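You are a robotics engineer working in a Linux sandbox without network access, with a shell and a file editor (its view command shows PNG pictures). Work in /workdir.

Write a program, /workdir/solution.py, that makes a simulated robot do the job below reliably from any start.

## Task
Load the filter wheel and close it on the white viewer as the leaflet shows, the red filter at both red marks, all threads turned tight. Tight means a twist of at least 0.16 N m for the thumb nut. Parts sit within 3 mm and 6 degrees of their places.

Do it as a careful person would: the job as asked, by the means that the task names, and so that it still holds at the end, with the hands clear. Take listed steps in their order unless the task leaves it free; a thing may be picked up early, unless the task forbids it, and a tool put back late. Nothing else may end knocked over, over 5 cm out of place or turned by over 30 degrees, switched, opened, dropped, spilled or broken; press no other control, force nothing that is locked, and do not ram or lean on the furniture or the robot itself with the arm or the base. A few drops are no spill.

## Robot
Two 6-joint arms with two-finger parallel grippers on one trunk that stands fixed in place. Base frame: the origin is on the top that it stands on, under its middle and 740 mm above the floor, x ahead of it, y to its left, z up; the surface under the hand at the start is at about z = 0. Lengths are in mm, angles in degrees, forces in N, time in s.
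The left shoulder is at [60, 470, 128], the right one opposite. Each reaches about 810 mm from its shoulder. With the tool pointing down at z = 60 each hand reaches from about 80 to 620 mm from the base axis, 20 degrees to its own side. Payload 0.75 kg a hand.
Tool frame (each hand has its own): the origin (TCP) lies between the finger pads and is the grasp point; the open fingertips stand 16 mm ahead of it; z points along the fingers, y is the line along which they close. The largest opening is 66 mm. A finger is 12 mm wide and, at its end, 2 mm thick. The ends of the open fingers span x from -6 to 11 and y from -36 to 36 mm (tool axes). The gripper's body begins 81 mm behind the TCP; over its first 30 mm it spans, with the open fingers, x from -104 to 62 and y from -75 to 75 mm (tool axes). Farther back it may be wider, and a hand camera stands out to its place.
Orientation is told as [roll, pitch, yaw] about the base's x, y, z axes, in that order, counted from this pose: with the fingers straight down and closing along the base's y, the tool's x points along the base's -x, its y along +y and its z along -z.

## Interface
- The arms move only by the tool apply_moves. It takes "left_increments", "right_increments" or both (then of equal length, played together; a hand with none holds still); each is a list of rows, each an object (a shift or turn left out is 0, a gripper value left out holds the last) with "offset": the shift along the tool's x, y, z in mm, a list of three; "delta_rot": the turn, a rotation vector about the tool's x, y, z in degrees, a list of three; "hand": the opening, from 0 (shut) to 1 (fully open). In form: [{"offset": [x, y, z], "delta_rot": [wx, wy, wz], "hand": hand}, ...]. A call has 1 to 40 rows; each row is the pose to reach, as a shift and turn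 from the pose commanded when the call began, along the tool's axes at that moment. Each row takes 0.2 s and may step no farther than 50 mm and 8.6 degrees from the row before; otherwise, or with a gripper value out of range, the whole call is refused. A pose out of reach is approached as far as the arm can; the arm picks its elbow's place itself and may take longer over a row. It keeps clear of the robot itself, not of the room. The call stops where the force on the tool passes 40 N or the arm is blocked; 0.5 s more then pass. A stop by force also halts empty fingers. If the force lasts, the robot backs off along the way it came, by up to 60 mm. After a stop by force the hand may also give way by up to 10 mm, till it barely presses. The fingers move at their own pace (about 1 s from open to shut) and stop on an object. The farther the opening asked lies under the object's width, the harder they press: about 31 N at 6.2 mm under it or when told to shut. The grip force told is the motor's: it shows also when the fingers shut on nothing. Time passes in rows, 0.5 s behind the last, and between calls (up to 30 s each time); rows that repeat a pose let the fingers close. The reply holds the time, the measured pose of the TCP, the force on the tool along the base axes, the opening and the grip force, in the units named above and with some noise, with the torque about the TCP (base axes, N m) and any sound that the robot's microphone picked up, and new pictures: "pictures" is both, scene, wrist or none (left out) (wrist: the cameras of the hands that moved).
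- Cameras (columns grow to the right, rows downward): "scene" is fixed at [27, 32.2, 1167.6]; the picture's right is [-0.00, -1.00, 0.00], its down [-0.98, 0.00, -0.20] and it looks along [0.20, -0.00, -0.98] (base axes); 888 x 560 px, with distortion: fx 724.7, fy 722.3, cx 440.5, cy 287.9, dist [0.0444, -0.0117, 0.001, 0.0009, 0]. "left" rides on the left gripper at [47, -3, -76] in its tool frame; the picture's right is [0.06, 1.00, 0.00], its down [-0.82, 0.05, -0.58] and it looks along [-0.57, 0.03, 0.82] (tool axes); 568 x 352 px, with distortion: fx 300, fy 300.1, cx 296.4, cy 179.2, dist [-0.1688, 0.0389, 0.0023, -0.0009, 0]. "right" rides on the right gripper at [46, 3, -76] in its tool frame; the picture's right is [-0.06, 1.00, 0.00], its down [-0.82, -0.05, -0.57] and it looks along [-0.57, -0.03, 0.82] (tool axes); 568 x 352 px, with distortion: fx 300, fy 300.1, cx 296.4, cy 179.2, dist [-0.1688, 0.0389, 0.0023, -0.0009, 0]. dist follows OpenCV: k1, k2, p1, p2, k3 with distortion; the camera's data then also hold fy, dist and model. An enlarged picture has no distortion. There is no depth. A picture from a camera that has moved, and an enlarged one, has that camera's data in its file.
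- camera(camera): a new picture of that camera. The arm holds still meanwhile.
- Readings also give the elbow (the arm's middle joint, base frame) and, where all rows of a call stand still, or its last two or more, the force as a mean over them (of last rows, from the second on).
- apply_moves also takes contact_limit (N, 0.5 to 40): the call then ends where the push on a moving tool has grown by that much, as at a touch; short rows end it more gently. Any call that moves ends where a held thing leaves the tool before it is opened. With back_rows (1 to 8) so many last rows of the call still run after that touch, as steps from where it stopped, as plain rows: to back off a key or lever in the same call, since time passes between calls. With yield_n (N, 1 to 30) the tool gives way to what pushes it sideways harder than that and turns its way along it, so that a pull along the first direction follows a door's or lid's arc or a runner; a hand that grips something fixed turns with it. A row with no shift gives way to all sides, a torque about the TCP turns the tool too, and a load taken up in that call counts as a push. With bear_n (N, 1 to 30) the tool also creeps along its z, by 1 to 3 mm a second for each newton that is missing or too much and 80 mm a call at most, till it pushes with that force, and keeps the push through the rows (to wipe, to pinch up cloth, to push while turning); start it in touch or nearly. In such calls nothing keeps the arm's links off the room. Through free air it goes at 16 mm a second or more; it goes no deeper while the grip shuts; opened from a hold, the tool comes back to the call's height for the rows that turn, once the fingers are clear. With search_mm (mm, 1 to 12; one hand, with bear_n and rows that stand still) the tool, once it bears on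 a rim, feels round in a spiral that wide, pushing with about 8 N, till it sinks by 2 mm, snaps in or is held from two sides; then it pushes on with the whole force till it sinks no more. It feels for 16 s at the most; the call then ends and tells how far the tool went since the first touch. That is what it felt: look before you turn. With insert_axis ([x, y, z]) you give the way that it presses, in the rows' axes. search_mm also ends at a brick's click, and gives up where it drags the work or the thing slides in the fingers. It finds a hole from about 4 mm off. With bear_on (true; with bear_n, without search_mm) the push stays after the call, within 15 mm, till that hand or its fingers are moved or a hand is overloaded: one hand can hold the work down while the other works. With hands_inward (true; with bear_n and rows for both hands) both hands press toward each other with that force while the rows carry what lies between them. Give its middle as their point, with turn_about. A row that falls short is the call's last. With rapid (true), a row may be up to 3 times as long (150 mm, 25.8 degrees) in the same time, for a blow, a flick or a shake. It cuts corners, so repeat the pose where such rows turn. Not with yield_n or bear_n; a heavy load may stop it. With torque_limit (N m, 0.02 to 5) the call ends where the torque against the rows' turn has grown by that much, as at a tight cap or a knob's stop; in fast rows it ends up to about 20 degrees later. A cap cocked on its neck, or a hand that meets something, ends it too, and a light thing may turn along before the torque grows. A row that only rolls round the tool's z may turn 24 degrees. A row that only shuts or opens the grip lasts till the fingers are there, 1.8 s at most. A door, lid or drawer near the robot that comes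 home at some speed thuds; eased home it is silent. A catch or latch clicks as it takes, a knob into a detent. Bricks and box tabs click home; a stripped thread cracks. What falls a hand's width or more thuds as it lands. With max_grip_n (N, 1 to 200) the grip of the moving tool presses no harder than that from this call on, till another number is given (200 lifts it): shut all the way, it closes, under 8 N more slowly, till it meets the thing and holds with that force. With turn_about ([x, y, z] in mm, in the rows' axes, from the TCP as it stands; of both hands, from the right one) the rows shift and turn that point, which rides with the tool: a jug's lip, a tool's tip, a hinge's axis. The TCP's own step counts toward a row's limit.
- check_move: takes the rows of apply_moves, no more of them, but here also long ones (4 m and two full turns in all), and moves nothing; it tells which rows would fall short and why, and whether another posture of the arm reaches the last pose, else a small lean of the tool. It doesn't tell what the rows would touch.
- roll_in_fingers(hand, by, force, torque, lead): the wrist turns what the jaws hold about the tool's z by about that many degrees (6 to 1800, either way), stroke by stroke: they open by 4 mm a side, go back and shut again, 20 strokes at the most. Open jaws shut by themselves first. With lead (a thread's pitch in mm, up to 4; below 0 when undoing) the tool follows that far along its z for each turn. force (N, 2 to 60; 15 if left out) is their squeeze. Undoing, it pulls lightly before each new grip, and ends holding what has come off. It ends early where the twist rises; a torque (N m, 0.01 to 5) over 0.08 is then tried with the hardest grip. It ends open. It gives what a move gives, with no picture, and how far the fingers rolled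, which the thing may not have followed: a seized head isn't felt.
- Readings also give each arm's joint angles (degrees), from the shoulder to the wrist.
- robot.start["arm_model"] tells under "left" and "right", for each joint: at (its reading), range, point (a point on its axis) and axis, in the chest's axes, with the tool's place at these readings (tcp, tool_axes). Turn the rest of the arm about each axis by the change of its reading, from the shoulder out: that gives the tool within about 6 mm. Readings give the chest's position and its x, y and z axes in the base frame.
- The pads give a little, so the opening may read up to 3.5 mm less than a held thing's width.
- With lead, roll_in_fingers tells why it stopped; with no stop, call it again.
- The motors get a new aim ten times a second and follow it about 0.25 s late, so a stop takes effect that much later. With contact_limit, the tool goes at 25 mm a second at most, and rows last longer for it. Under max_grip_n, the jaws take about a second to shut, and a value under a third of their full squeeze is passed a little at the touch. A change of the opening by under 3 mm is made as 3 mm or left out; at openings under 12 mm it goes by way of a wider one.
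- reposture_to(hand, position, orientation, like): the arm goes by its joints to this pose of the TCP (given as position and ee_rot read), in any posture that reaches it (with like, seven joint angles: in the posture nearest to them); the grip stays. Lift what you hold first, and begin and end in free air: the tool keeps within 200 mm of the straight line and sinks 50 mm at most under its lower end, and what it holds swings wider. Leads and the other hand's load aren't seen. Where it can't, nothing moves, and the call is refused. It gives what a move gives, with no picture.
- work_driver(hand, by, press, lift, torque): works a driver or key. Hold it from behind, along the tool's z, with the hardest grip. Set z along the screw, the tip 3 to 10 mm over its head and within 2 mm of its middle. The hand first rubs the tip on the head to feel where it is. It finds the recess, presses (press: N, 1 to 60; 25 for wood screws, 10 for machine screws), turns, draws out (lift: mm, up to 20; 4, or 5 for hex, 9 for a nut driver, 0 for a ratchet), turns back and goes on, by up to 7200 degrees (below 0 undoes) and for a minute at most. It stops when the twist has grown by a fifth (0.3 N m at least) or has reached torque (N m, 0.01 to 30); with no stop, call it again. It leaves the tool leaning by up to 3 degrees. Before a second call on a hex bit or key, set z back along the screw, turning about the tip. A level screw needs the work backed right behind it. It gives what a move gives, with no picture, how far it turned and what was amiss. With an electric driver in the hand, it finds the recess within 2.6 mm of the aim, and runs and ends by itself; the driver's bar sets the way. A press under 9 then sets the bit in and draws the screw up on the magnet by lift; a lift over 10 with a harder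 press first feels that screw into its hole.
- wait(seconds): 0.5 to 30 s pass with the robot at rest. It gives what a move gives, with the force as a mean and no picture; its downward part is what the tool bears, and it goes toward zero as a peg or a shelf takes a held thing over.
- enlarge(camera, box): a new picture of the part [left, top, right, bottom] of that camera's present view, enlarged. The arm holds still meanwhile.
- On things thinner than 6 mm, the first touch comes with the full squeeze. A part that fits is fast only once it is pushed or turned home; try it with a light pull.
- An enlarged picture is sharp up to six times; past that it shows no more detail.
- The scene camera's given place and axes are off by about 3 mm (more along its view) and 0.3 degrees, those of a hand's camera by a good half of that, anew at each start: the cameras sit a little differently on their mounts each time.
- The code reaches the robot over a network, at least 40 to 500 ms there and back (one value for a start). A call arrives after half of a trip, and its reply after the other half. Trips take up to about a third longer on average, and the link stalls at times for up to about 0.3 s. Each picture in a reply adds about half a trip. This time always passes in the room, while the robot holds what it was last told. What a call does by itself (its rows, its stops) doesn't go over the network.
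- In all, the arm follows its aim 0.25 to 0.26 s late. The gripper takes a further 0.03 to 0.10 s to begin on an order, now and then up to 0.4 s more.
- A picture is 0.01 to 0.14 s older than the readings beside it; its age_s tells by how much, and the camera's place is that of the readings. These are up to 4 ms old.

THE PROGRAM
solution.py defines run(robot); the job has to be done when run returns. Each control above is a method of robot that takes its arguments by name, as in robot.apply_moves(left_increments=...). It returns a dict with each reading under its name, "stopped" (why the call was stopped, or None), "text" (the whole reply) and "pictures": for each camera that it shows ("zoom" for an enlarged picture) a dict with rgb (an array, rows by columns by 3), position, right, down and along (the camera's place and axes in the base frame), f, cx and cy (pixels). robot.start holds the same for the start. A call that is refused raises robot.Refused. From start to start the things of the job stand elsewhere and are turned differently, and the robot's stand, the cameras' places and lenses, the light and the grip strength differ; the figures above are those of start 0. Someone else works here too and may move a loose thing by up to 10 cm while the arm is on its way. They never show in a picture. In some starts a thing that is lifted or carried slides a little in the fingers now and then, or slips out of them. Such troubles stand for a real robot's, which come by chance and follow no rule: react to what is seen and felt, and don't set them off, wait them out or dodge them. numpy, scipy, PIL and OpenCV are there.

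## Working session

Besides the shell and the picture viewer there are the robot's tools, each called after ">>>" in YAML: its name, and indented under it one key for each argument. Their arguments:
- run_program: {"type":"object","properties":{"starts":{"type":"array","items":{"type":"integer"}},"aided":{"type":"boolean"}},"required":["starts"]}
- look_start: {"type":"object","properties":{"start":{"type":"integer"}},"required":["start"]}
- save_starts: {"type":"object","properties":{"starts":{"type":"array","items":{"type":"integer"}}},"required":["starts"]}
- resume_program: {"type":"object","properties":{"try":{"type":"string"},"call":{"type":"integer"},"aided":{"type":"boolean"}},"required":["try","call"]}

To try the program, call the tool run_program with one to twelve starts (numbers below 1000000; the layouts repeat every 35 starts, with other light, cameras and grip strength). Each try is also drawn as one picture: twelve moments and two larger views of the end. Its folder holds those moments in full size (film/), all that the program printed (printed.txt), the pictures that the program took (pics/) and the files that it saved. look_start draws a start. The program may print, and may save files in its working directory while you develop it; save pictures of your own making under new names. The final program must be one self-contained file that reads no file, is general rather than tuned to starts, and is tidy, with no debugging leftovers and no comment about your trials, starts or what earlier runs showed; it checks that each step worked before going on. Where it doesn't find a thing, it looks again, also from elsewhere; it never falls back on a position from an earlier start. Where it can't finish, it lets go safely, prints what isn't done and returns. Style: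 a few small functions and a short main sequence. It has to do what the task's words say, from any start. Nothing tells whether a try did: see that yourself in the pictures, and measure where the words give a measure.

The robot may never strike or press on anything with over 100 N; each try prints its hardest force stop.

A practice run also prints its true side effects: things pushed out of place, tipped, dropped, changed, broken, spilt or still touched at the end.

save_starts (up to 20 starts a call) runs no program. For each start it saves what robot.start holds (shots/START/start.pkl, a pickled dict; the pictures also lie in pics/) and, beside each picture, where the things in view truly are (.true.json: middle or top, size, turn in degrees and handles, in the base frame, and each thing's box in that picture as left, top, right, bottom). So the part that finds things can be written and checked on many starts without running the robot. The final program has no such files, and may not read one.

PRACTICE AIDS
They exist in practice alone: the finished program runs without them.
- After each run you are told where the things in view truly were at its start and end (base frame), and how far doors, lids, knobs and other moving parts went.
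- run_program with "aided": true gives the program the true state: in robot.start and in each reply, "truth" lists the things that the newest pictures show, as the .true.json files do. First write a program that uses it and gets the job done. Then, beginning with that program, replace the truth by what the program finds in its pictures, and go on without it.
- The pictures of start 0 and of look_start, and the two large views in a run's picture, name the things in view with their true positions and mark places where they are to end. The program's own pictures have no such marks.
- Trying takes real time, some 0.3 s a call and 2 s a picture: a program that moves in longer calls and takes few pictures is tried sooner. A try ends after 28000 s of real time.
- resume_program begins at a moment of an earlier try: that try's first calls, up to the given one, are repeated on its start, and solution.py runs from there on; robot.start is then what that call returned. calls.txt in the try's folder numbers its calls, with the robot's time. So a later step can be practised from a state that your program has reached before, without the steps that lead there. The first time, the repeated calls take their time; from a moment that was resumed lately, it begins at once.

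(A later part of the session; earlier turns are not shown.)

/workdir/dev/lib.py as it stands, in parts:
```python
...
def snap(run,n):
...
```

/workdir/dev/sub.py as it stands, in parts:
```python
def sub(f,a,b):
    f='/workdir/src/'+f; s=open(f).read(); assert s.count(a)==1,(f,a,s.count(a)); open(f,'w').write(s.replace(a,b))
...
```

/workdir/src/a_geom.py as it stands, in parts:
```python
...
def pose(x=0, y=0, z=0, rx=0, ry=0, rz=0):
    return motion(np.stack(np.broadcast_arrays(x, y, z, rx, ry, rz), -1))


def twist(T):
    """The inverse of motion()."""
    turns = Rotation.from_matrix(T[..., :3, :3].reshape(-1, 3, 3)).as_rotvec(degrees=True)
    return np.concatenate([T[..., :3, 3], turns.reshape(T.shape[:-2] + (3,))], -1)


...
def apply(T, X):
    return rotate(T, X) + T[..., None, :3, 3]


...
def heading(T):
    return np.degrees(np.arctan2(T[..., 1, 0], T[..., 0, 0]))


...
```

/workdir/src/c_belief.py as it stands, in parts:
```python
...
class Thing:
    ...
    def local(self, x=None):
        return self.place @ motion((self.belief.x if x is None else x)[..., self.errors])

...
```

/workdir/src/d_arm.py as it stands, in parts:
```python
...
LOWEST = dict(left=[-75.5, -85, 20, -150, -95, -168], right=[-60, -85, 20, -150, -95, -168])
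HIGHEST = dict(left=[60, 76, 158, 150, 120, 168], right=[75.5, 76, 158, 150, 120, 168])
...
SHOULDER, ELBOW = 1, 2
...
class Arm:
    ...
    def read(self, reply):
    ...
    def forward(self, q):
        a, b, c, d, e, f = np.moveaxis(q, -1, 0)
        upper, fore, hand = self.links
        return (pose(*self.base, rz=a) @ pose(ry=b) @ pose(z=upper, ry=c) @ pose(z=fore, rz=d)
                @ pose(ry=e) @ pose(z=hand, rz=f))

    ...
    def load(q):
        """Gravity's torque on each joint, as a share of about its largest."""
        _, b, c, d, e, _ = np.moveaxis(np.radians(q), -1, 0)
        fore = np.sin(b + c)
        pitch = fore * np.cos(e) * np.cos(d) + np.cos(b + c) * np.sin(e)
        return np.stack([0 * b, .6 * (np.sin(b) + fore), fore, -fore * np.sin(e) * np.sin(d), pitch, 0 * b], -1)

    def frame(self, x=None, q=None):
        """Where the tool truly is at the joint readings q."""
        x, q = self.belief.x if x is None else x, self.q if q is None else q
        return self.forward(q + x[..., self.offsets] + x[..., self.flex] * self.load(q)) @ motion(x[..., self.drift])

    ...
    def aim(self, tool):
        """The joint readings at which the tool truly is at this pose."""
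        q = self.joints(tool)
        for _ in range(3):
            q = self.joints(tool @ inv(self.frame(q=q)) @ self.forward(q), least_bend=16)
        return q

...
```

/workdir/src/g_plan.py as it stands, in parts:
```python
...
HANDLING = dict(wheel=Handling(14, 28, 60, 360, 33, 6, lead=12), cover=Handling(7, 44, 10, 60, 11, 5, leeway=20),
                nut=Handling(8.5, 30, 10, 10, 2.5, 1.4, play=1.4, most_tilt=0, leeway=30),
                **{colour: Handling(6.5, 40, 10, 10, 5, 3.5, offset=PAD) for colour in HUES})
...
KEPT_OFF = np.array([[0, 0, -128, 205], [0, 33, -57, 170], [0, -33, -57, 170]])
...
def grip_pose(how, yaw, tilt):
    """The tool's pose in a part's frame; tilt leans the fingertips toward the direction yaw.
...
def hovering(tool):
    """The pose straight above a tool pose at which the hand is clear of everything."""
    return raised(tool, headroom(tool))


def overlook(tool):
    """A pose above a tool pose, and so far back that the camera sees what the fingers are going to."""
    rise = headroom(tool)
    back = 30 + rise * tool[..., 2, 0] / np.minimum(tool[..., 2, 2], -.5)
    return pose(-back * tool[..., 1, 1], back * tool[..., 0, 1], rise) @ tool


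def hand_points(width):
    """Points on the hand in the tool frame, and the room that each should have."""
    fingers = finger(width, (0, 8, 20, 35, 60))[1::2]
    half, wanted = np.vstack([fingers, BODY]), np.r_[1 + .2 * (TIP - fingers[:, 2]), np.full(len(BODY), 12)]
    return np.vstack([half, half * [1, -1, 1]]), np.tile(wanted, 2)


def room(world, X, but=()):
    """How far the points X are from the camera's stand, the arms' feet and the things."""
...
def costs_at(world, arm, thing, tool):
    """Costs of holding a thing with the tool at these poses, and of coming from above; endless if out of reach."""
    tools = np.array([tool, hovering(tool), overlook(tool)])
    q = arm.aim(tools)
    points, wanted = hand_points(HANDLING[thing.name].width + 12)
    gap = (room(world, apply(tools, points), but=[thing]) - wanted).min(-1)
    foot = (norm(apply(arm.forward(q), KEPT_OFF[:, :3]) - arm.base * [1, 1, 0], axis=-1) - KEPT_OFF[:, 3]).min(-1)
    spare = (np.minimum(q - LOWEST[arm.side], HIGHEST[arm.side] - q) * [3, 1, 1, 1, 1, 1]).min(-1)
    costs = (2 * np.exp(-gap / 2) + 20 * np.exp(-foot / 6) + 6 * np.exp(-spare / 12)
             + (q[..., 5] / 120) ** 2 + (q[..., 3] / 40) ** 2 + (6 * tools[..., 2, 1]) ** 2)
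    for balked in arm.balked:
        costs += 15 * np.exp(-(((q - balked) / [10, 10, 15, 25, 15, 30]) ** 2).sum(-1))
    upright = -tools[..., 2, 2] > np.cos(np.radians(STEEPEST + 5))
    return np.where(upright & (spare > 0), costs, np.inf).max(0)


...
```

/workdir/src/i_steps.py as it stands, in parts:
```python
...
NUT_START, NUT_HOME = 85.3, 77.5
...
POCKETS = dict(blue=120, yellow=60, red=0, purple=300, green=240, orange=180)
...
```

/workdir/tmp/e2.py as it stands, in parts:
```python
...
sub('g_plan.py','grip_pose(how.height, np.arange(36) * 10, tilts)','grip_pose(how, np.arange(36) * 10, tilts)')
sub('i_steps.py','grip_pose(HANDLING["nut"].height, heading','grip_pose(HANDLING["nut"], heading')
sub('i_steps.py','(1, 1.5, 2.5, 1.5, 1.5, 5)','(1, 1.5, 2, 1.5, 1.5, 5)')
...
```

```bash
cd /workdir && cat src/d_arm.py src/f_world.py
```

```text
# ------------------------------------------------------------------ the arms

MOUNTS = dict(left=motion([46.56, -2.64, -76.56, -28.09, -26.47, 83.64]),
              right=motion([46.36, 2.73, -76.72, -26.87, -28.53, 90.23]))
LOWEST = dict(left=[-75.5, -85, 20, -150, -95, -168], right=[-60, -85, 20, -150, -95, -168])
HIGHEST = dict(left=[60, 76, 158, 150, 120, 168], right=[75.5, 76, 158, 150, 120, 168])
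TIP, PAD = 17.3, 2.6     # tool z of the fingertips, and tool x of their middle
SHOULDER, ELBOW = 1, 2
FRICTION = np.array([.1, .6, .42, .1, .2, .12])     # how far a joint trails its command
LEAST_STEP = np.array([.04, .3, .9, .1, .1, .3])
SAG = np.array([0, -.75, -.6, 0, 0, 0])
OFFSETS = np.array([1.3, .8, .8, 2.4, 2.1, 2.4])    # of the joints' readings
FLEX = np.array([.01, .7, .7, .5, .5, .01])         # of the joints under their load
DRIFT = np.array([.8, .8, .8, .2, .2, .2])          # what the joints' errors don't explain


class Arm:
    def __init__(self, belief, start, side):
        self.belief, self.side = belief, side
        model = start["arm_model"][side]
        points = np.array(model["point"] + [model["tcp"]])
        self.base = points[1] + start["chest position"]
        self.links = norm(points[3::2] - points[1:-1:2], axis=1)
        self.offsets, self.flex = belief.block(OFFSETS), belief.block(FLEX)
        self.drift = belief.block(DRIFT)
        self.mount = belief.block([1.2, 1.2, 1.2, .2, .2, .2])
        self.slack, self.opening, self.q = np.zeros(6), 66, None
        self.balked = []     # joint readings that it failed to reach
        self.read(start)

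    def read(self, reply):
        T = pose(*reply[self.side + "_position"])
        T[:3, :3] = Rotation.from_euler("xyz", reply[self.side + "_ee_rot"], degrees=True).as_matrix()
        q = self.joints(T @ DOWN)
        if self.q is not None:
            keep = np.exp(-norm((q - self.q) / [150, 100, 100, 150, 150, 400]))
            self.belief.fade(self.drift, keep, DRIFT * np.sqrt(1 - keep ** 2))
        self.q, self.width = q, reply[self.side + "_gripper_width"]

    def forward(self, q):
        a, b, c, d, e, f = np.moveaxis(q, -1, 0)
        upper, fore, hand = self.links
        return (pose(*self.base, rz=a) @ pose(ry=b) @ pose(z=upper, ry=c) @ pose(z=fore, rz=d)
                @ pose(ry=e) @ pose(z=hand, rz=f))

    def joints(self, T, least_bend=0):
        """Inverse of forward(); where T is out of reach the elbow comes out with its least bend."""
        upper, fore, hand = self.links
        wrist = T[..., :3, 3] - hand * T[..., :3, 2] - self.base
        cosine = ((wrist ** 2).sum(-1) - upper ** 2 - fore ** 2) / (2 * upper * fore)
        c = np.arccos(np.clip(cosine, -1, np.cos(np.radians(least_bend))))
        b = np.arctan2(radial(wrist), wrist[..., 2]) - np.arctan2(fore * np.sin(c), upper + fore * np.cos(c))
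        a, b, c = np.degrees([np.arctan2(wrist[..., 1], wrist[..., 0]), b, c])
        R = pose(ry=-b - c) @ pose(rz=-a) @ T
        d, e, f = np.degrees([np.arctan2(R[..., 1, 2], R[..., 0, 2]), np.arccos(R[..., 2, 2].clip(-1, 1)),
                              np.arctan2(R[..., 2, 1], -R[..., 2, 0])])
        return np.stack([a, b, c, d, e, f], -1)

    @staticmethod
    def load(q):
        """Gravity's torque on each joint, as a share of about its largest."""
        _, b, c, d, e, _ = np.moveaxis(np.radians(q), -1, 0)
        fore = np.sin(b + c)
        pitch = fore * np.cos(e) * np.cos(d) + np.cos(b + c) * np.sin(e)
        return np.stack([0 * b, .6 * (np.sin(b) + fore), fore, -fore * np.sin(e) * np.sin(d), pitch, 0 * b], -1)

    def frame(self, x=None, q=None):
        """Where the tool truly is at the joint readings q."""
        x, q = self.belief.x if x is None else x, self.q if q is None else q
        return self.forward(q + x[..., self.offsets] + x[..., self.flex] * self.load(q)) @ motion(x[..., self.drift])

    def camera(self, x):
        return self.frame(x) @ MOUNTS[self.side] @ motion(x[..., self.mount])

    def aim(self, tool):
        """The joint readings at which the tool truly is at this pose."""
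        q = self.joints(tool)
        for _ in range(3):
            q = self.joints(tool @ inv(self.frame(q=q)) @ self.forward(q), least_bend=16)
        return q

    def nudge(self, goal, point):
        """Like aim() for a point that rides on the tool, but joints that would hardly move stay still.

        Friction spoils small moves of the big joints, so the wrist makes up for them.
        """
        q, free = self.aim(goal @ inv(point)), np.ones(6, bool)
        for joint in (ELBOW, SHOULDER, 0, 5, 3, 4):
            if abs(q - self.q)[joint] < LEAST_STEP[joint]:
                free[joint] = False
                q = self.nearest(goal, point, free)
        return q

    def nearest(self, goal, point, free):
        """The joint readings that bring the point nearest to its goal when only the free joints move."""
        q, weights = self.q, [1, 1, .5, .4, .4, .4]
        for _ in range(3):
            T = self.frame(q=q + np.eye(7, 6, -1) * .01) @ point
            effect = (twist(inv(T[0]) @ T[1:]) * weights).T * 100
            q = q + np.linalg.pinv(effect * free) @ (twist(inv(T[0]) @ goal) * weights) * free
        return q

    def rows(self, path, pace):
        """Steps (joint readings, and by how much they trail) that lead through the joint readings in path."""
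        q, slack, steps = self.q, self.slack, []
        for goal in path:
            slack = np.where(abs(goal - q) > .01, np.sign(goal - q) * FRICTION, slack.clip(-FRICTION, FRICTION))
            T = self.forward(q + np.outer(np.linspace(0, 1, 21), goal - q))
            d = twist(inv(T[:-1]) @ T[1:]) * 20
            count = int(max(norm(d[:, :3], axis=1).max() / 48, norm(d[:, 3:], axis=1).max() / 8.2) / pace + 1.5)
            ramp = np.minimum(np.minimum(np.arange(1, count + 1), np.arange(count, 0, -1)), 2.5).cumsum()
            steps += [(q + (goal - q) * share, slack) for share in ramp / ramp[-1]]
            q = goal
        return steps

    def command(self, q, slack):
        return self.forward(q + slack + SAG * self.load(q))

    def increments(self, steps):
        """The rows of a call that leads through these steps."""
        rows = twist(inv(self.command(self.q, self.slack)) @ self.command(*np.transpose(steps, (1, 0, 2))))
        return [dict(offset=row[:3].tolist(), delta_rot=row[3:].tolist(), hand=self.opening / 66) for row in rows]


def finger(width, lengths):
    """Corners of one finger's cross-sections in the tool frame, at these lengths from its tip."""
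    return np.array([[PAD - .02 * s + x * (6 + .25 * s), width / 2 + y * (2 + .42 * s), TIP - s]
                     for s in lengths for x in (-1, 1) for y in (0, 1)])


TABLE = np.mgrid[-60:660:2.5, -660:660:2.5, 0:1].reshape(3, -1).T
NEARBY = np.mgrid[-170:171:2.5, -170:171:2.5, 0:1].reshape(3, -1).T
SCENE_ERRORS = (6, 6, 8, .3, .3, .3)


def perches(shape, below):
    """Spots on top of a broad thing, and spots with their tilts where a part of this shape leans on its edge."""
    half, radius, top = below.shape.blocks[0]
    spots = apply(below.frame(), NEARBY + [0, 0, top])
    outward = rotate(below.frame(), NEARBY - NEARBY.clip(-half, half))
    gap = radial(outward) - radius
    tilt = np.arctan2(spots[:, 2], gap + shape.radius)
    axis = np.cross([0, 0, 1], outward) * (np.degrees(tilt) / (radial(outward) + 1e-9))[:, None]
    return spots[gap <= 0], np.c_[spots[:, :2], shape.radius * np.sin(tilt), axis[:, :2]][(gap > 0) & (gap < shape.radius)]


class World:
    """The arms, the things and how pictures tell where they are."""

    def __init__(self, start):
        self.belief = belief = Belief()
        self.arms = [Arm(belief, start, side) for side in ("left", "right")]
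        self.scene = belief.block(SCENE_ERRORS)
        shapes = dict(leaflet=LEAFLET, viewer=VIEWER, wheel=WHEEL, cover=COVER, **FILTERS, nut=NUT)
        self.things = {name: Thing(belief, name, shape) for name, shape in shapes.items()}

    def known(self, but=None):
        return [thing for thing in self.things.values() if not thing.root().lost and thing is not but]

    def lost(self):
        return [thing for thing in self.things.values() if thing.lost]

    def hand_view(self, arm, picture):
        return View(picture, arm.camera, arm)

    def scene_view(self, picture):
        axes = np.eye(4)
        axes[:3, :3] = Rotation.from_matrix(np.transpose([picture[k] for k in ("right", "down", "along")])).as_matrix()
        return View(picture, lambda x: pose(*picture["position"]) @ motion(x[..., self.scene]) @ axes)

    def match(self, view, thing, roughly=None):
        """Fit a thing where it is believed to be; roughly bounds how far from there it is sought."""
        T, _, C = self.belief.predict(lambda x: inv(view.camera(x)) @ thing.frame(x))
        eye = inv(view.camera(self.belief.x))
        others = [(eye @ t.frame(), t.shape) for t in self.known(but=thing)]
        return fit(view, thing, others, T, C, C if roughly is None else inv(inv(C) + np.diag(1 / np.square(roughly))))

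    def rematch(self, view, thing, result):
        """A fit that allows for a shift of the thing, if it is clearly better than the one at hand."""
        before = after = self.belief.P
        bar = result.merit() + .15
        for size in (.6, 1):
            self.belief.P = before.copy()
            thing.jolt(size)
            shifted = self.match(view, thing)
            if shifted and shifted.share > .68 and shifted.merit() > bar and (shifted.whole > .25 or thing.held()):
                result, bar, after = shifted, shifted.merit(), self.belief.P
        self.belief.P = after
        return result

    def accept(self, view, thing, result):
        self.belief.update(lambda x: inv(view.camera(x)) @ thing.frame(x), result.pose, result.weight)

    def track(self, view, thing, aimed=False):
        """True if the thing is about where it is believed to be, False if not, None if the picture doesn't tell.

        A glimpse of a thing whose place is vague is easily mistaken, so it counts only if the camera was aimed at it.
        """
        result = self.match(view, thing)
        if result is None or result.blur > 5 and result.whole < .3 and result.share > .55 and not aimed:
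            return None
        if (result.share < .8 or result.surprise > 15) and self.face(thing) is thing:
            result = self.rematch(view, thing, result)
        if result.share < np.interp(result.blur, (2, 6), (.42, .65)) or result.surprise > 40:
            return False
        self.accept(view, thing, result)
        return True

    def review(self, view, within=2000, aim=None):
        """Track the known things within a distance from the camera: the one aimed at first, then the big and near."""
        eye = view.camera(self.belief.x)[:3, 3]
        away = {thing: norm(thing.frame()[:3, 3] - eye) for thing in self.known()}
        order = sorted(away, key=lambda t: (t is not aim, self.face(t) is not t, away[t] / min(t.shape.radius, 80)))
        return {thing: self.track(view, thing, thing is aim) if away[thing] < within else None for thing in order}

    def doubt(self, arm):
        """Forget what was learnt of an arm's errors, as a mistaken edge may have spoilt it."""
        for block, sigma in (arm.offsets, OFFSETS), (arm.flex, FLEX), (arm.drift, DRIFT), (self.scene, SCENE_ERRORS):
            self.belief.fade(block, 0, sigma)
        for thing in self.known():
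            if not thing.parent:
                thing.loosen((5, 5, 0, 0, 0, 1))

    def search(self, view):
        for thing in self.lost():
            self.seek(view, thing)

    def face(self, thing):
        """The topmost disc that lies on a thing, or else the thing itself."""
        discs = [disc for disc in (self.things["wheel"], self.things["cover"]) if disc.parent is thing]
        return self.face(discs[0]) if discs else thing

    def marks(self, thing):
        """The shape by which a thing is sought: the rim of the disc that covers it, or else its own."""
        disc = self.face(thing)
        if disc is thing:
            return thing.shape
        key = disc.shape.key + np.eye(8)[2] * (inv(thing.frame()) @ disc.frame())[2, 3]
        return replace(thing.shape, key=key, faint=disc.shape.faint, pivot=0, period=80)

    def candidates(self, view, thing, shape, spots):
        """The likeliest poses of a thing at any of these spots."""
        eye = inv(view.camera(self.belief.x))
        X = apply(eye @ pose(z=shape.key[:, 2].mean()), spots[:, :3])
        spots = spots[view.at(view.free, view.project(X)) & (X[:, 2] > 50)]
        spots = spots[(room(self, spots[:, :3]) > 0) | (spots[:, 2] > 0)]
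        turns = heading(thing.place) + np.resize([0, 3, -3, 6, -6, 9, -9], len(spots))
        poses = pose(*spots.T) @ pose(rz=turns) @ pose(-shape.pivot)
        scores = view.score(shape, shape.key[::len(shape.key) // 70 + 1], eye @ poses)
        places = []
        while len(places) < 4 and scores.max(initial=0) > .15:
            turned = pose(shape.pivot, rz=np.arange(-shape.period, shape.period + 1, 3) / 2) @ pose(-shape.pivot)
            turned = poses[scores.argmax()] @ turned
            places.append(turned[view.score(shape, shape.more[::3], eye @ turned).argmax()])
            scores[radial(spots - spots[scores.argmax()]) < 15] = -1
        return places

    def upended(self, view, shape):
        """Spots with their tilts where a filter may stand on its rim, as its colour shows there."""
        spots = TABLE[room(self, TABLE) > 0] + [0, 0, shape.radius]
        u = view.project(apply(inv(view.camera(self.belief.x)), spots))
        spots = spots[np.argsort(-view.at(cv2.blur(view.tint(shape.hue) * view.free, (9, 9)), u))[:2000]]
        return np.array([[*spot, *axis] for spot in spots for axis in circle(90, 0, 0, spacing=23)[:, :2]])

    def guesses(self, view, thing, marks):
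        """Where a lost thing may be: flat on the table or, if it fell, in its seat, on or against others, or upended."""
        def among(spots, sigma, below=None):
            return [(below, inv(frame_of(below)) @ T, sigma) for T in self.candidates(view, thing, marks, spots)]

        guesses = among(TABLE, ANYWHERE)
        for below in self.known() if thing.fell else ():
            if below is thing.seat[0]:
                guesses.append((*thing.seat, ASKEW))
            if below.shape.period:
                on_top, leaning = perches(thing.shape, below)
                guesses += among(on_top, FALLEN, below) + among(leaning, FALLEN)
        if thing.fell and thing.shape.hue is not None:
            guesses += among(self.upended(view, thing.shape), FALLEN)
        return guesses

    def seek(self, view, thing):
        """Look for a lost thing in a picture."""
        last, marks, results = thing.place, self.marks(thing), []
        size, least = 2 + thing.shape.radius / 25, .45 if marks is thing.shape else .3
        for guess in self.guesses(view, thing, marks):
            thing.put(*guess)
            result = self.match(view, thing, (size, size, 99, 99, 99, 4))
            if result and result.share > .68 and result.whole > least and result.score > .3 and result.surprise < 25:
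                turn = view.red_dot(result.pose) if thing.shape is WHEEL else 0
                if turn is not None and view.suits(thing.shape, result.pose):
                    results.append((result.whole * result.score, len(results), guess, turn, result))
        if not results:
            thing.parent, thing.place, thing.lost = None, last, True
            return
        *_, (parent, place, sigma), turn, result = max(results)
        thing.put(parent, place, sigma)
        self.accept(view, thing, result)
        if turn:
            thing.put(parent, thing.local() @ pose(rz=turn), sigma)
            self.track(view, thing)
```

```bash
cd /workdir && grep -n "found\|TROUBLE\|> install\|waystation\|DOUBT" runs/041_start134/log.txt | head -n 60 | cut -c1-160; cat > dev/t16.py <<'E'
exec(open('/workdir/dev/lib.py').read())
run,n=sys.argv[1],int(sys.argv[2]); name=sys.argv[3]
w,v=snap(run,n)
for t in w.things.values(): print(t.name, t.frame()[:3,3], round(float(heading(t.frame()))), t.lost, getattr(t.parent,'name',t.parent))
th=w.things[name]; how=HANDLING[name]
seat=w.things['viewer'].frame()@pose(z=NUT_START)
def terms(world,arm,thing,tool):
    tools = np.array([tool, hovering(tool), overlook(tool)])
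    q = arm.aim(tools)
    points, wanted = hand_points(HANDLING[thing.name].width + 12)
    gap = (room(world, apply(tools, points), but=[thing]) - wanted).min(-1)
    foot = (norm(apply(arm.forward(q), KEPT_OFF[:, :3]) - arm.base * [1, 1, 0], axis=-1) - KEPT_OFF[:, 3]).min(-1)
    spare = (np.minimum(q - LOWEST[arm.side], HIGHEST[arm.side] - q) * [3, 1, 1, 1, 1, 1]).min(-1)
    return q,gap,foot,spare
for arm in w.arms:
    print(arm.side, arm.base, arm.links)
    for yaw in range(0,360,30):
        tool=seat@grip_pose(how,yaw,0)
        q,gap,foot,spare=terms(w,arm,th,tool)
        print(yaw, 'cost',np.round(costs_at(w,arm,th,tool),1),'gap',gap,'spare',spare,'elbow',q[:,2],'q',q[0])
E
python3 dev/t16.py 041_start134 123 nut
```

```text
4:6 c2  v1 found leaflet [508.8  48.7  -0. ] 0
5:6 c2  v1 found wheel [150.8 278.5  -0. ] 17
6:6 c2  v1 found cover [ 370.8 -203.2   -0. ] 39
8:6 c3  v2 found red [ 170.5 -345.6   -0. ] 2
9:6 c3  v2 found orange [ 330.3 -374.6   -0. ] 0
10:6 c3  v2 found purple [114.4 -91.3  -0. ] -7
12:6 c4  v3 found viewer [398.1  30.3  -0. ] 177
13:6 c4  v3 found yellow [346.3 320.6  -0. ] -11
15:6 c5  v4 found blue [486.5 417.3  -0. ] 2
28:53 c15  v12 found nut [ 501.4 -284.6    0. ] 6
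36:53 c22  v19 found green [183.5  26.4  -0. ] 6
37:53 c22  > install wheel viewer
96:107 c54  > install blue wheel
143:134 c77  > install yellow wheel
192:161 c102  > install red wheel
246:207 c132  > install purple wheel
300:243 c162  > install green wheel
354:285 c192  > install orange wheel
404:318 c216  > install cover wheel
460:348 c245  > install nut viewer
462:348 c245    > waystation nut
492:388 c269    v118 found nut [253.2  47.1   0. ] 0
529:431 c294    > waystation nut
558:465 c311    > waystation nut
587:498 c328    > waystation nut
637:554 c358     TROUBLE the nut cannot be brought to its place
638:554 c358    TROUBLE the nut cannot be brought to its place
641:555 c359    > waystation nut
653:566 c365    > waystation nut
684:601 c384    > waystation nut
713:634 c401    > waystation nut
742:666 c418    > waystation nut
772:699 c436    > waystation nut
801:731 c453    > waystation nut
830:762 c470    TROUBLE the nut could not be picked up
833:762 c470    > waystation nut
862:795 c487    > waystation nut
891:828 c504    > waystation nut
920:860 c521    > waystation nut
949:892 c538    > waystation nut
978:924 c555    > waystation nut
1008:959 c573    TROUBLE the nut could not be picked up
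1011:959 c573    > waystation nut
1040:993 c590    > waystation nut
1073:1030 c611    > waystation nut
1102:1064 c628    > waystation nut
1133:1098 c647    > waystation nut
1162:1130 c664    > waystation nut
1191:1162 c681    TROUBLE the nut could not be picked up
1194:1162 c681    > waystation nut
1225:1196 c700    > waystation nut
1255:1229 c718    > waystation nut
1284:1263 c735    > waystation nut
1313:1295 c752    > waystation nut
1343:1328 c770    > waystation nut
1372:1360 c787    TROUBLE the nut could not be picked up
1375:1360 c787    > waystation nut
1404:1393 c804    > waystation nut
1433:1426 c821    > waystation nut
1463:1459 c839    > waystation nut
leaflet [521.03  45.39   0.15] 0 False None
viewer [408.42  32.13  -0.56] 177 False None
wheel [408.08  32.23  42.28] 178 False viewer
cover [407.95  32.39  60.33] 58 False wheel
red [356.44  33.88  45.03] -162 False wheel
orange [460.04  30.34  45.39] 18 False wheel
yellow [380.44 -11.79  44.87] -52 False wheel
green [435.58  76.25  45.22] 88 False wheel
blue [432.55 -13.76  45.08] -42 False wheel
purple [383.39  78.15  45.11] -82 False wheel
nut [ 420.24 -360.46    0.  ] -73 False None
left [ 60.1 470.  128. ] [305.83 300.05 199.72]
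0 cost inf gap [15.88 29.8  29.8 ] spare [ 7.64 -0.06 -4.  ] elbow [27.64 19.94 16.  ] q [-52.77  58.67  27.64   4.18  95.19 130.36]
30 cost inf gap [15.86 29.8  29.76] spare [ 7.68 -0.01 -4.  ] elbow [27.68 19.99 16.  ] q [-52.77  58.65  27.68   4.17  95.19 100.36]
60 cost 6.3 gap [15.85 29.8  29.73] spare [7.7  0.02 7.8 ] elbow [27.7  20.02 27.8 ] q [-52.77  58.64  27.7    4.15  95.2   70.35]
90 cost 6.1 gap [15.86 29.8  29.72] spare [ 7.71  0.03 16.42] elbow [27.71 20.03 36.42] q [-52.78  58.64  27.71   4.12  95.2   40.34]
120 cost 6.0 gap [15.87 29.8  29.73] spare [ 7.69  0.01 20.32] elbow [27.69 20.01 40.32] q [-52.78  58.65  27.69   4.09  95.2   10.34]
150 cost inf gap [15.89 29.8  29.76] spare [ 7.66 -0.04 19.75] elbow [27.66 19.96 39.75] q [-52.79  58.67  27.66   4.08  95.19 -19.67]
180 cost inf gap [15.9 29.8 29.8] spare [ 7.62 -0.1  14.68] elbow [27.62 19.9  34.68] q [-52.79  58.69  27.62   4.08  95.18 -49.67]
210 cost inf gap [15.87 29.8  29.84] spare [ 7.58 -0.15  4.63] elbow [27.58 19.85 24.63] q [-52.78  58.71  27.58   4.09  95.18 -79.66]
240 cost inf gap [15.86 29.8  29.87] spare [ 7.55 -0.18 -4.  ] elbow [27.55 19.82 16.  ] q [ -52.78   58.72   27.55    4.11   95.17 -109.66]
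270 cost inf gap [15.85 29.8  29.88] spare [ 7.55 -0.19 -4.  ] elbow [27.55 19.81 16.  ] q [ -52.77   58.72   27.55    4.13   95.17 -139.65]
300 cost inf gap [15.86 29.8  29.87] spare [-1.64 -1.63 -4.  ] elbow [27.57 19.83 16.  ] q [ -52.77   58.71   27.57    4.16   95.17 -169.64]
330 cost inf gap [15.88 29.8  29.84] spare [ 7.6  -0.12 -4.  ] elbow [27.6  19.88 16.  ] q [-52.77  58.7   27.6    4.17  95.18 160.36]
right [  60.1 -470.   128. ] [305.89 300.06 199.82]
0 cost inf gap [15.88 29.8  29.8 ] spare [-4. -4. -4.] elbow [16. 16. 16.] q [  55.91   65.41   16.     -0.54   98.6  -118.72]
30 cost inf gap [15.86 29.8  29.76] spare [-4. -4. -4.] elbow [16. 16. 16.] q [  55.9    65.41   16.     -0.53   98.61 -148.72]
60 cost inf gap [15.85 29.8  29.73] spare [-10.73 -10.73 -10.67] elbow [16. 16. 16.] q [  55.9    65.41   16.     -0.52   98.63 -178.73]
90 cost inf gap [15.86 29.8  29.72] spare [-4. -4. -4.] elbow [16. 16. 16.] q [ 55.89  65.41  16.    -0.52  98.65 151.27]
120 cost inf gap [15.87 29.8  29.73] spare [-4. -4. -4.] elbow [16. 16. 16.] q [ 55.89  65.42  16.    -0.53  98.66 121.26]
150 cost inf gap [15.89 29.8  29.76] spare [-4. -4. -4.] elbow [16. 16. 16.] q [55.89 65.42 16.   -0.54 98.67 91.26]
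180 cost inf gap [15.9 29.8 29.8] spare [-4. -4. -4.] elbow [16. 16. 16.] q [55.89 65.42 16.   -0.56 98.67 61.26]
210 cost inf gap [15.87 29.8  29.84] spare [-4. -4. -4.] elbow [16. 16. 16.] q [55.9  65.42 16.   -0.58 98.66 31.27]
240 cost inf gap [15.86 29.8  29.87] spare [-4. -4. -4.] elbow [16. 16. 16.] q [55.91 65.42 16.   -0.59 98.64  1.27]
270 cost inf gap [15.85 29.8  29.88] spare [-4. -4. -4.] elbow [16. 16. 16.] q [ 55.91  65.42  16.    -0.59  98.63 -28.72]
300 cost inf gap [15.86 29.8  29.87] spare [-4. -4. -4.] elbow [16. 16. 16.] q [ 55.91  65.42  16.    -0.58  98.61 -58.72]
330 cost inf gap [15.88 29.8  29.84] spare [-4. -4. -4.] elbow [16. 16. 16.] q [ 55.91  65.41  16.    -0.56  98.6  -88.72]
```

```bash
cd /workdir && cat > dev/t17.py <<'E'
exec(open('/workdir/dev/lib.py').read())
import re
rows=[]
for f in sorted(glob.glob('/workdir/runs/*/log.txt')):
    s=int(f.split('start')[1].split('/')[0]); txt=open(f).read()
    m=re.findall(r'found viewer \[\s*(\S+)\s+(\S+)',txt)
    if not m: continue
    try: st=pickle.load(open(f.replace('log.txt','end.pkl'),'rb'))[2]
    except Exception: continue
    P=[np.array(x,float) for x in (m[0],m[-1])]
    d=[min(np.hypot(p[0]-60,p[1]-470),np.hypot(p[0]-60,p[1]+470)) for p in P]
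    rows.append((s%35,s,f.split('/')[3][:3],P[0],P[1],round(d[0]),round(d[1]),len(m)))
seen=set()
for r in sorted(rows,key=lambda r:(r[0],r[1])):
    moved=np.hypot(*(r[3]-r[4]))>15
    if (r[0] not in seen) or (moved and r[1] not in seen): print(r, 'MOVED' if moved else '')
    seen.add(r[0]); 
    if moved: seen.add(r[1])
E
python3 dev/t17.py; python3 -c "
import pickle
s=pickle.load(open('/workdir/shots/0/start.pkl','rb')); print(s['arm_model']['left']['range'])"
```

```text
(0, 0, '010', array([335.2,   4.2]), array([335.2,   4.2]), 541, 541, 1) 
(1, 36, '020', array([379.4, -45.2]), array([379.4, -45.2]), 531, 531, 1) 
(2, 72, '026', array([335.9,   0.1]), array([335.9,   0.1]), 545, 545, 1) 
(3, 3, '010', array([282.4,  37.8]), array([282.4,  37.8]), 486, 486, 1) 
(4, 4, '015', array([284.4,  21.1]), array([284.4,  21.1]), 502, 502, 1) 
(4, 74, '026', array([281.5,  20.4]), array([205.3,  39. ]), 501, 455, 2) MOVED
(5, 40, '020', array([280.7,  -0.2]), array([280.7,  -0.2]), 519, 519, 1) 
(6, 41, '020', array([343.4, -54.1]), array([343.4, -54.1]), 503, 503, 1) 
(7, 42, '020', array([367.5,  41.2]), array([367.5,  41.2]), 528, 528, 1) 
(8, 43, '020', array([310.3, -47.5]), array([310.3, -47.5]), 491, 491, 1) 
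(9, 44, '020', array([256.3,  48. ]), array([256.3,  48. ]), 465, 465, 1) 
(10, 45, '020', array([378.2,  36.4]), array([378.2,  36.4]), 538, 538, 1) 
(11, 46, '020', array([305.4, -28.2]), array([309. , -25.1]), 505, 510, 2) 
(12, 47, '021', array([380.5,  32.4]), array([380.5,  32.4]), 542, 542, 1) 
(13, 48, '021', array([353.5,  34.9]), array([353.5,  34.9]), 525, 525, 1) 
(14, 14, '010', array([300.8,  -1.8]), array([300.8,  -1.8]), 526, 526, 1) 
(15, 50, '021', array([353.4,  -4.8]), array([353.4,  -4.8]), 550, 550, 1) 
(15, 120, '035', array([349.1,   1.4]), array([292.3, -22.6]), 551, 504, 2) MOVED
(16, 51, '021', array([327.2,  76.7]), array([327.2,  76.7]), 475, 475, 1) 
(17, 52, '021', array([315. ,  58.7]), array([315. ,  58.7]), 484, 484, 1) 
(18, 53, '021', array([316.7,  18.6]), array([316.7,  18.6]), 519, 519, 1) 
(18, 88, '024', array([321.4,  19.5]), array([363.6,  81.7]), 521, 493, 2) MOVED
(19, 54, '021', array([294.8,  53.4]), array([294.8,  53.4]), 478, 478, 1) 
(20, 55, '021', array([390. ,  60.2]), array([390. ,  60.2]), 526, 526, 1) 
(21, 56, '021', array([342.1, -27.7]), array([342.1, -27.7]), 525, 525, 1) 
(22, 57, '024', array([371.2,   3.3]), array([371.2,   3.3]), 561, 561, 1) 
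(23, 58, '024', array([311.4,  21.9]), array([311.4,  21.9]), 514, 514, 1) 
(24, 59, '024', array([329.1, -55.3]), array([329.1, -55.3]), 494, 494, 1) 
(25, 60, '024', array([272.3,  37.7]), array([272.3,  37.7]), 482, 482, 1) 
(26, 61, '024', array([347.6,  20.9]), array([347.6,  20.9]), 533, 533, 1) 
(27, 62, '024', array([329.5,  79.8]), array([329.5,  79.8]), 474, 474, 1) 
(27, 97, '028', array([319.7,  72.2]), array([229. ,  83.4]), 475, 422, 2) MOVED
(28, 63, '024', array([349.3,  -2.4]), array([349.3,  -2.4]), 550, 550, 1) 
(29, 64, '024', array([409.3,  32.1]), array([409.3,  32.1]), 560, 560, 1) 
(30, 65, '026', array([354. , -20.3]), array([354. , -20.3]), 537, 537, 1) 
(31, 66, '026', array([283.1,  44.9]), array([283.1,  44.9]), 480, 480, 1) 
(31, 101, '034', array([283.2,  53.7]), array([276.1,   1.1]), 472, 516, 2) MOVED
(32, 67, '026', array([330.9, -45.6]), array([330.9, -45.6]), 503, 503, 1) 
(32, 137, '041', array([329.4, -39.6]), array([282. ,   4.5]), 508, 516, 2) MOVED
(33, 68, '026', array([382.1, -11.1]), array([382.1, -11.1]), 561, 561, 1) 
(34, 69, '026', array([347.3, -29.9]), array([376.1,  -1.5]), 526, 565, 2) MOVED
[[-175.0, 175.0], [-104.0, 70.0], [0.0, 0.0], [2.0, 178.0], [-175.0, 175.0], [-105.0, 126.0], [-175.0, 175.0]]
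```

```bash
cd /workdir && grep -n -B22 "cannot be brought" runs/041_start140/log.txt | head -n 50 | cut -c1-170; grep -l "cannot be brought" runs/03[1-9]*/log.txt runs/04*/log.txt
```

```text
356-278 c199   > sight right green
357-281 c200    mv r [-0.99, -36.96, 42.97, -15.15, 2.66, 38.11] miss [0.13, -0.83, -0.03, 0.15, 0.33, -0.08] F [2.1, 4.1, -0.4]
358-281 c201    v73 gre 0.96/1/w0.96/b2 [ 1.1  1.1  0.   0.  -0.  -0.1] | cov 0.98/2/w0.46/b1
359-281 c201   < sight True
360-281 c201   > approach right green
361-283 c203    mv r [0.07, 18.21, -0.56, -0.41, -17.34, 0.5] miss [0.1, 0.07, 0.24, -0.27, 0.17, 0.58] F [0.6, 1.4, 3.2]
362-283 c204    v74 gre 0.99/1/w0.99/b3 [ 0.2 -0.3 -0.4 -0.1  0.1 -0. ] | cov 1.00/1/w0.12/b1 [ 0.2 -0.4  0.4 -0.   0.   0. ] | whe 0.69/2/w0.11/b1 | whe 0.76/1/w0.12/b2 
363-285 c205    mv r [-0.08, 0.0, 0.0, 0.16, -0.68, -0.53] miss [0.06, 0.13, 0.13, -0.29, -0.38, 0.02] F [1.0, -0.1, 3.7]
364-285 c205    settle 1 [-0.  -0.3  1.9  0.2 -0.5 -0.3]
365-286 c206    mv r [-0.07, 2.84, 1.14, 0.27, -3.51, 0.0] miss [-0.35, 0.27, -0.37, 0.21, 0.04, -0.48] F [0.1, 1.4, 2.4]
366-286 c207    v75 gre 0.98/0/w0.98/b3 [-0.  0.  0.  0.  0.  0.] | cov 0.98/0/w0.06/b1 [-0.  -0.1  0.1  0.  -0.  -0. ] | whe 0.94/1/w0.12/b1 | vie 0.65/1/w0.12/b1
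367-287 c208    mv r [0.37, 0.0, 0.0, -0.22, 0.59, 0.5] miss [0.01, 0.25, 0.23, -0.08, -0.17, 0.11] F [-1.0, -0.2, 1.1]
368-288 c209    mv r [0.0, 0.0, 0.0, 0.0, -0.52, 0.0] miss [-0.02, 0.01, -0.0, 0.19, -0.08, -0.17] F [0.0, 1.4, 0.8]
369-288 c209    settle 2 [-0.3  0.1  1.4 -0.1  0.2  0. ]
370-288 c209   < approach True
371-288 c209   > pick_up right green
372-288 c209    > clasp right green
373-289 c210    width 38.9 q [ 57.5  15.4 117.5  -0.1  37.   -0.9]
374-290 c211    mv r [-0.0, -2.75, -1.42, 0.02, 4.17, -0.03] miss [-0.0, -0.33, -0.24, 0.06, 0.46, -0.33] F [0.4, 0.1, -4.4]
375-290 c212    v76 gre 1.00/0/w0.79/b5 [ 0.3 -0.4  0.   0.2 -0.  -0. ] | cov 0.99/1/w0.13/b1 [ 0.1 -0.2  0.4  0.1 -0.  -0. ] | whe 0.65/0/w0.08/b1 | whe 0.72/0/w0.09/b2 
376-293 c213    mv r [-0.0, -8.45, -8.98, 0.04, 17.45, -0.07] miss [0.18, -0.15, 0.11, -0.11, -0.08, 0.38] F [-0.2, 0.6, -3.5]
377-293 c213   > carry green wheel
378:293 c213    TROUBLE the green cannot be brought to its place
runs/034_start114/log.txt
runs/041_start134/log.txt
runs/041_start140/log.txt
```

```bash
cd /workdir && cat > dev/t18.py <<'E'
exec(open('/workdir/dev/lib.py').read())
run,n=sys.argv[1],int(sys.argv[2]); name=sys.argv[3]
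w,v=snap(run,n)
for t in w.things.values(): print(t.name, t.frame()[:3,3], round(float(heading(t.frame()))), t.lost, getattr(t.parent,'name',t.parent))
th=w.things[name]; how=HANDLING[name]
seat=w.things['wheel'].frame()@pose(z=3, rz=POCKETS[name]) @ pose(52)
def terms(world,arm,thing,tool):
    tools = np.array([tool, hovering(tool), overlook(tool)])
    q = arm.aim(tools)
    points, wanted = hand_points(HANDLING[thing.name].width + 12)
    gap = (room(world, apply(tools, points), but=[thing]) - wanted).min(-1)
    foot = (norm(apply(arm.forward(q), KEPT_OFF[:, :3]) - arm.base * [1, 1, 0], axis=-1) - KEPT_OFF[:, 3]).min(-1)
    spare = (np.minimum(q - LOWEST[arm.side], HIGHEST[arm.side] - q) * [3, 1, 1, 1, 1, 1]).min(-1)
    return q,gap,foot,spare
arm=th.parent
print(seat[:3,3], twist(inv(th.local())))
for yaw in range(0,360,10):
    tool=seat@pose(rz=yaw)@inv(th.local())
    q,gap,foot,spare=terms(w,arm,th,tool)
    if q[0,2]>20: print(yaw, 'cost',np.round(costs_at(w,arm,th,tool),1),'gap',gap,'spare',spare,'elbow',q[:,2],'q',q[0])
E
python3 dev/t18.py 041_start140 76 green; grep -n -B6 "cannot be brought" runs/034_start114/log.txt | cut -c1-150
```

```text
leaflet [509.16  51.6    0.07] 0 False None
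viewer [320.4    9.19  -0.52] -170 False None
wheel [320.45   8.95  42.39] -167 False viewer
cover [ 395.44 -237.26    0.24] 22 False None
red [270.04  -2.63  45.1 ] 33 False wheel
orange [ 280.26 -437.09   -0.06] -9 False None
yellow [305.18 -40.6   45.01] 83 False wheel
green [ 236.4  -187.87   22.54] 8 False <__main__.Arm object at 0x7efdeaa242d0>
blue [356.14 -29.24  45.27] -57 False wheel
purple [285.08  47.07  45.44] -57 False wheel
nut [465.4  101.38   0.35] -2 False None
[335.78  58.64  45.46] [  0.83   0.95  22.75 -72.22 154.97   6.33]
0 cost inf gap [-2.8  24.42 21.02] spare [ 0.   -4.   -0.38] elbow [20.   16.   19.62] q [ 59.19  66.95  20.     8.88  88.04 -64.38]
240 cost inf gap [-8.02 20.9  22.95] spare [ 0.67 -4.    0.76] elbow [20.67 16.   20.76] q [64.8  66.61 20.67 -8.42 87.85 61.04]
250 cost inf gap [-5.92 20.9  20.9 ] spare [ 5.07 -4.    9.75] elbow [25.07 16.   29.75] q [64.49 64.32 25.07 -7.52 84.28 51.13]
260 cost inf gap [-2.8  24.44 20.92] spare [ 8.35 -4.   15.86] elbow [28.35 16.   35.86] q [64.1  62.61 28.35 -6.36 81.42 40.95]
270 cost inf gap [-2.8  26.86 20.93] spare [10.76 -4.   20.21] elbow [30.76 16.   40.21] q [63.64 61.34 30.76 -4.97 79.2  30.52]
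280 cost inf gap [-2.8  29.35 20.94] spare [12.42 -2.15 23.16] elbow [32.42 17.85 43.16] q [63.12 60.46 32.42 -3.37 77.61 19.9 ]
290 cost inf gap [-2.8  34.96 20.95] spare [13.39 -0.52 24.87] elbow [33.39 19.48 44.87] q [62.56 59.95 33.39 -1.63 76.65  9.14]
300 cost inf gap [-2.8  35.99 20.95] spare [13.68 -0.05 25.39] elbow [33.68 19.95 45.39] q [61.98 59.79 33.68  0.2  76.33 -1.7 ]
310 cost inf gap [-2.8 38.2 21.9] spare [13.3  -0.66 24.76] elbow [33.3  19.34 44.76] q [ 61.4   59.99  33.3    2.02  76.66 -12.54]
320 cost inf gap [-2.8  36.06 21.02] spare [12.25 -2.45 22.93] elbow [32.25 17.55 42.93] q [ 60.84  60.55  32.25   3.77  77.64 -23.3 ]
330 cost inf gap [-2.8  34.94 21.02] spare [10.5  -4.   19.86] elbow [30.5  16.   39.86] q [ 60.33  61.48  30.5    5.38  79.25 -33.91]
340 cost inf gap [-2.8  29.32 21.02] spare [ 7.98 -4.   15.36] elbow [27.98 16.   35.36] q [ 59.87  62.8   27.98   6.79  81.5  -44.32]
350 cost inf gap [-2.8  26.93 21.02] spare [ 4.58 -4.    9.04] elbow [24.58 16.   29.04] q [ 59.49  64.58  24.58   7.96  84.4  -54.49]
237-210 c134    > clasp right red
238-212 c135    width 38.4 q [  68.5    3.   133.3   11.6   50.5 -129.2]
239-214 c136    mv r [-0.0, -3.48, -1.67, -1.02, 4.97, 1.78] miss [0.12, -0.55, 0.24, -0.17, -0.16, 0.48] F [0.6, 0.2, -4.3]
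240-214 c137    v52 red 0.74/4/w0.58/b6 [-0.3 -1.1 -0.5 -1.2  3.6  0. ] | red 0.90/1/w0.71/b11 [-1.3 -0.9 -1.4  2.7  4.1  0. ]
241-216 c138    mv r [-0.0, -10.32, -10.65, -2.23, 20.39, 5.68] miss [-0.12, 0.11, -0.16, 0.26, -0.02, -0.6] F [0.5, 0.3, -3.9]
242-216 c138   > carry red wheel
243:216 c138    TROUBLE the red cannot be brought to its place
```

```bash
cd /workdir && grep -n "LOWEST\|least_bend" src/*.py | cut -c1-150; cat dev/sub.py dev/mkres.py dev/t9.py build.sh; sed -n 455,470p runs/041_start134/log.txt | cut -c1-150
```

```text
src/d_arm.py:7:LOWEST = dict(left=[-75.5, -85, 20, -150, -95, -168], right=[-60, -85, 20, -150, -95, -168])
src/d_arm.py:48:    def joints(self, T, least_bend=0):
src/d_arm.py:53:        c = np.arccos(np.clip(cosine, -1, np.cos(np.radians(least_bend))))
src/d_arm.py:81:            q = self.joints(tool @ inv(self.frame(q=q)) @ self.forward(q), least_bend=16)
src/g_plan.py:100:    spare = (np.minimum(q - LOWEST[arm.side], HIGHEST[arm.side] - q) * [3, 1, 1, 1, 1, 1]).min(-1)
def sub(f,a,b):
    f='/workdir/src/'+f; s=open(f).read(); assert s.count(a)==1,(f,a,s.count(a)); open(f,'w').write(s.replace(a,b))
def between(f,a,b,new):
    f='/workdir/src/'+f; s=open(f).read(); assert s.count(a)==1,(f,a,s.count(a)); i=s.index(a); j=s.index(b,i) if b else len(s); open(f,'w').write(s[:i]+new+s[j:])
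# usage: mkres.py run viewno tailfile  -> solution.py that resumes with the belief saved at that view
import sys,pickle,base64,glob,zlib
run,n,tail=sys.argv[1:4]
st=pickle.load(open(f'/workdir/runs/{run}/v{int(n):03d}.pkl','rb'))[2]; start=pickle.load(open(f'/workdir/runs/{run}/end.pkl','rb'))[1]
start={k:v for k,v in start.items() if k!='text'}
blob=base64.b64encode(zlib.compress(pickle.dumps((start,st)))).decode()
src=''.join(open(f).read() for f in sorted(glob.glob('/workdir/src/[a-z]_*.py')))
src+=f'''
import base64,zlib
def resumed(raw):
    start,st=pickle.loads(zlib.decompress(base64.b64decode("{blob}")))
    R=Robot.__new__(Robot); R.robot=raw; R.world=w=World(start); _S['w']=w
    w.belief.x,w.belief.P=st['x'],st['P']; A={{a.side:a for a in w.arms}}
    for a,(q,wd,sl,op) in zip(w.arms,st['arms']): a.q,a.width,a.slack,a.opening=q,wd,sl,op
    for k,(par,pl,attrs) in st['things'].items(): t=w.things[k]; t.parent=None if par is None else A.get(par) or w.things[par]; t.place=pl; vars(t).update(attrs)
    R.call('wait',seconds=.5)
    return R
'''+open(tail).read()+'''
def _run(raw): probe(resumed(raw))
'''
open('/workdir/solution.py','w').write(src)
exec(open('/workdir/dev/lib.py').read())
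sys.path.insert(0,'dev'); import common
tl=lambda w: f"{w.arm.side[0]}{np.degrees(np.arccos(np.clip(-w.grip[2,2],-1,1))):.0f}:{w.cost:.0f}"
hs=[float(a) for a in sys.argv[1:]]; C={h:[] for h in hs}
for s in range(35):
    d,t=common.load(s); w=World(d); T=w.things
    for h in hs:
        for c in HUES: HANDLING[c].height=h
        for n,th in T.items():
            if NAMES[n] in t: th.put(None,truepose(n,t),ANYWHERE)
        for n in 'wheel blue yellow red purple green orange'.split():
            th=T[n]; seat=pose(z=42) if n=='wheel' else pose(z=45,rz=POCKETS[n])@pose(52); S=T['viewer'].frame()@seat
            if not th.lost and n!='wheel':
                way=plan(w,th,th.frame(),S,30); C[h].append((way.cost,np.degrees(np.arccos(np.clip(-way.grip[2,2],-1,1)))))
            th.put(T['viewer'],seat,ANYWHERE)
for h in hs:
    a=np.array(C[h]); print(h,len(a),'cost pct',np.percentile(a[:,0].clip(0,999),[25,50,75,90,97]),'>25:',(a[:,0]>25).sum(),'tilt mean',a[:,1].mean())
#!/bin/bash
cd /workdir
if [ "$1" = final ]; then cat src/[a-y]_*.py > solution.py; else cat src/[a-z]_*.py > solution.py; fi
python3 -m py_compile solution.py && wc -l solution.py
348 c245    misfit cover [0.5 0.1] [  -0.4   -0.4   -0.1    0.1    0.  -119.9]
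348 c245   < seated True
348 c245  wheelyaw 0.6
348 c245  > turn_to_mark cover viewer
348 c245  wheelyaw 0.6
348 c245  > install nut viewer
348 c245   > screw_on nut viewer
348 c245    > waystation nut
348 c245    > sight right nut
366 c246     mv r [-32.5, -18.8, 27.97, -0.83, 2.12, -1.12] miss [-0.76, 0.23, -0.46, 0.48, 0.05, -1.06] F [7.5, 3.0, 0.2]
366 c247     v99 nut 0.00/0/w0.00/b4 [ 0.  0.  0.  0. -0.  0.] | nut 0.00/0/w0.00/b5 [ 0.  0.  0.  0. -0.  0.] | nut 0.00/0/w0.00/b7 [ 0.  0. -0. -0. 
366 c247    < sight False
371 c248    mv l [19.64, 1.17, -0.72, 0.09, 0.07, -0.32] miss [-0.42, 1.1, -0.54, -0.09, -0.03, -0.33] F [-2.4, -2.5, -2.5]
371 c248    mv r [-66.72, -28.62, 2.47, -0.82, 43.26, 4.73] miss [-0.43, -0.89, 0.37, 0.18, 0.03, -0.34] F [4.6, -2.9, 2.8]
371 c249    v100 
371 c250    v101 
```

```bash
cd /workdir && cat > tmp/e1.py <<'E'
exec(open('/workdir/dev/sub.py').read())
sub('d_arm.py','left=[-75.5, -85, 20, -150, -95, -168], right=[-60, -85, 20, -150, -95, -168]','left=[-75.5, -85, 2, -150, -95, -168], right=[-60, -85, 2, -150, -95, -168]')
sub('d_arm.py','least_bend=16)','least_bend=12)')
sub('g_plan.py','''    costs = (2 * np.exp(-gap / 2) + 20 * np.exp(-foot / 6) + 6 * np.exp(-spare / 12)
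             + (q[..., 5] / 120) ** 2 + (q[..., 3] / 40) ** 2 + (6 * tools[..., 2, 1]) ** 2)
''','''    short = norm((arm.frame(q=q) - tools)[..., :3, 3], axis=-1)
    costs = (2 * np.exp(-gap / 2) + 20 * np.exp(-foot / 6) + 6 * np.exp(-spare / 12) + 25 * np.exp(-q[..., ELBOW] / 12)
             + short ** 2 / 2 + (q[..., 5] / 120) ** 2 + (q[..., 3] / 40) ** 2 + (6 * tools[..., 2, 1]) ** 2)
''')
sub('g_plan.py','return np.where(upright & (spare > 0), costs, np.inf).max(0)','return np.where(upright & (spare > 0) & (short < 20), costs, np.inf).max(0)')
sub('i_steps.py' if False else 'h_job.py','XXXX','') if False else None
E
python3 tmp/e1.py; grep -n "def fetch" src/*.py
```

```text
src/i_steps.py:95:def fetch(robot, thing, parent, place):
```

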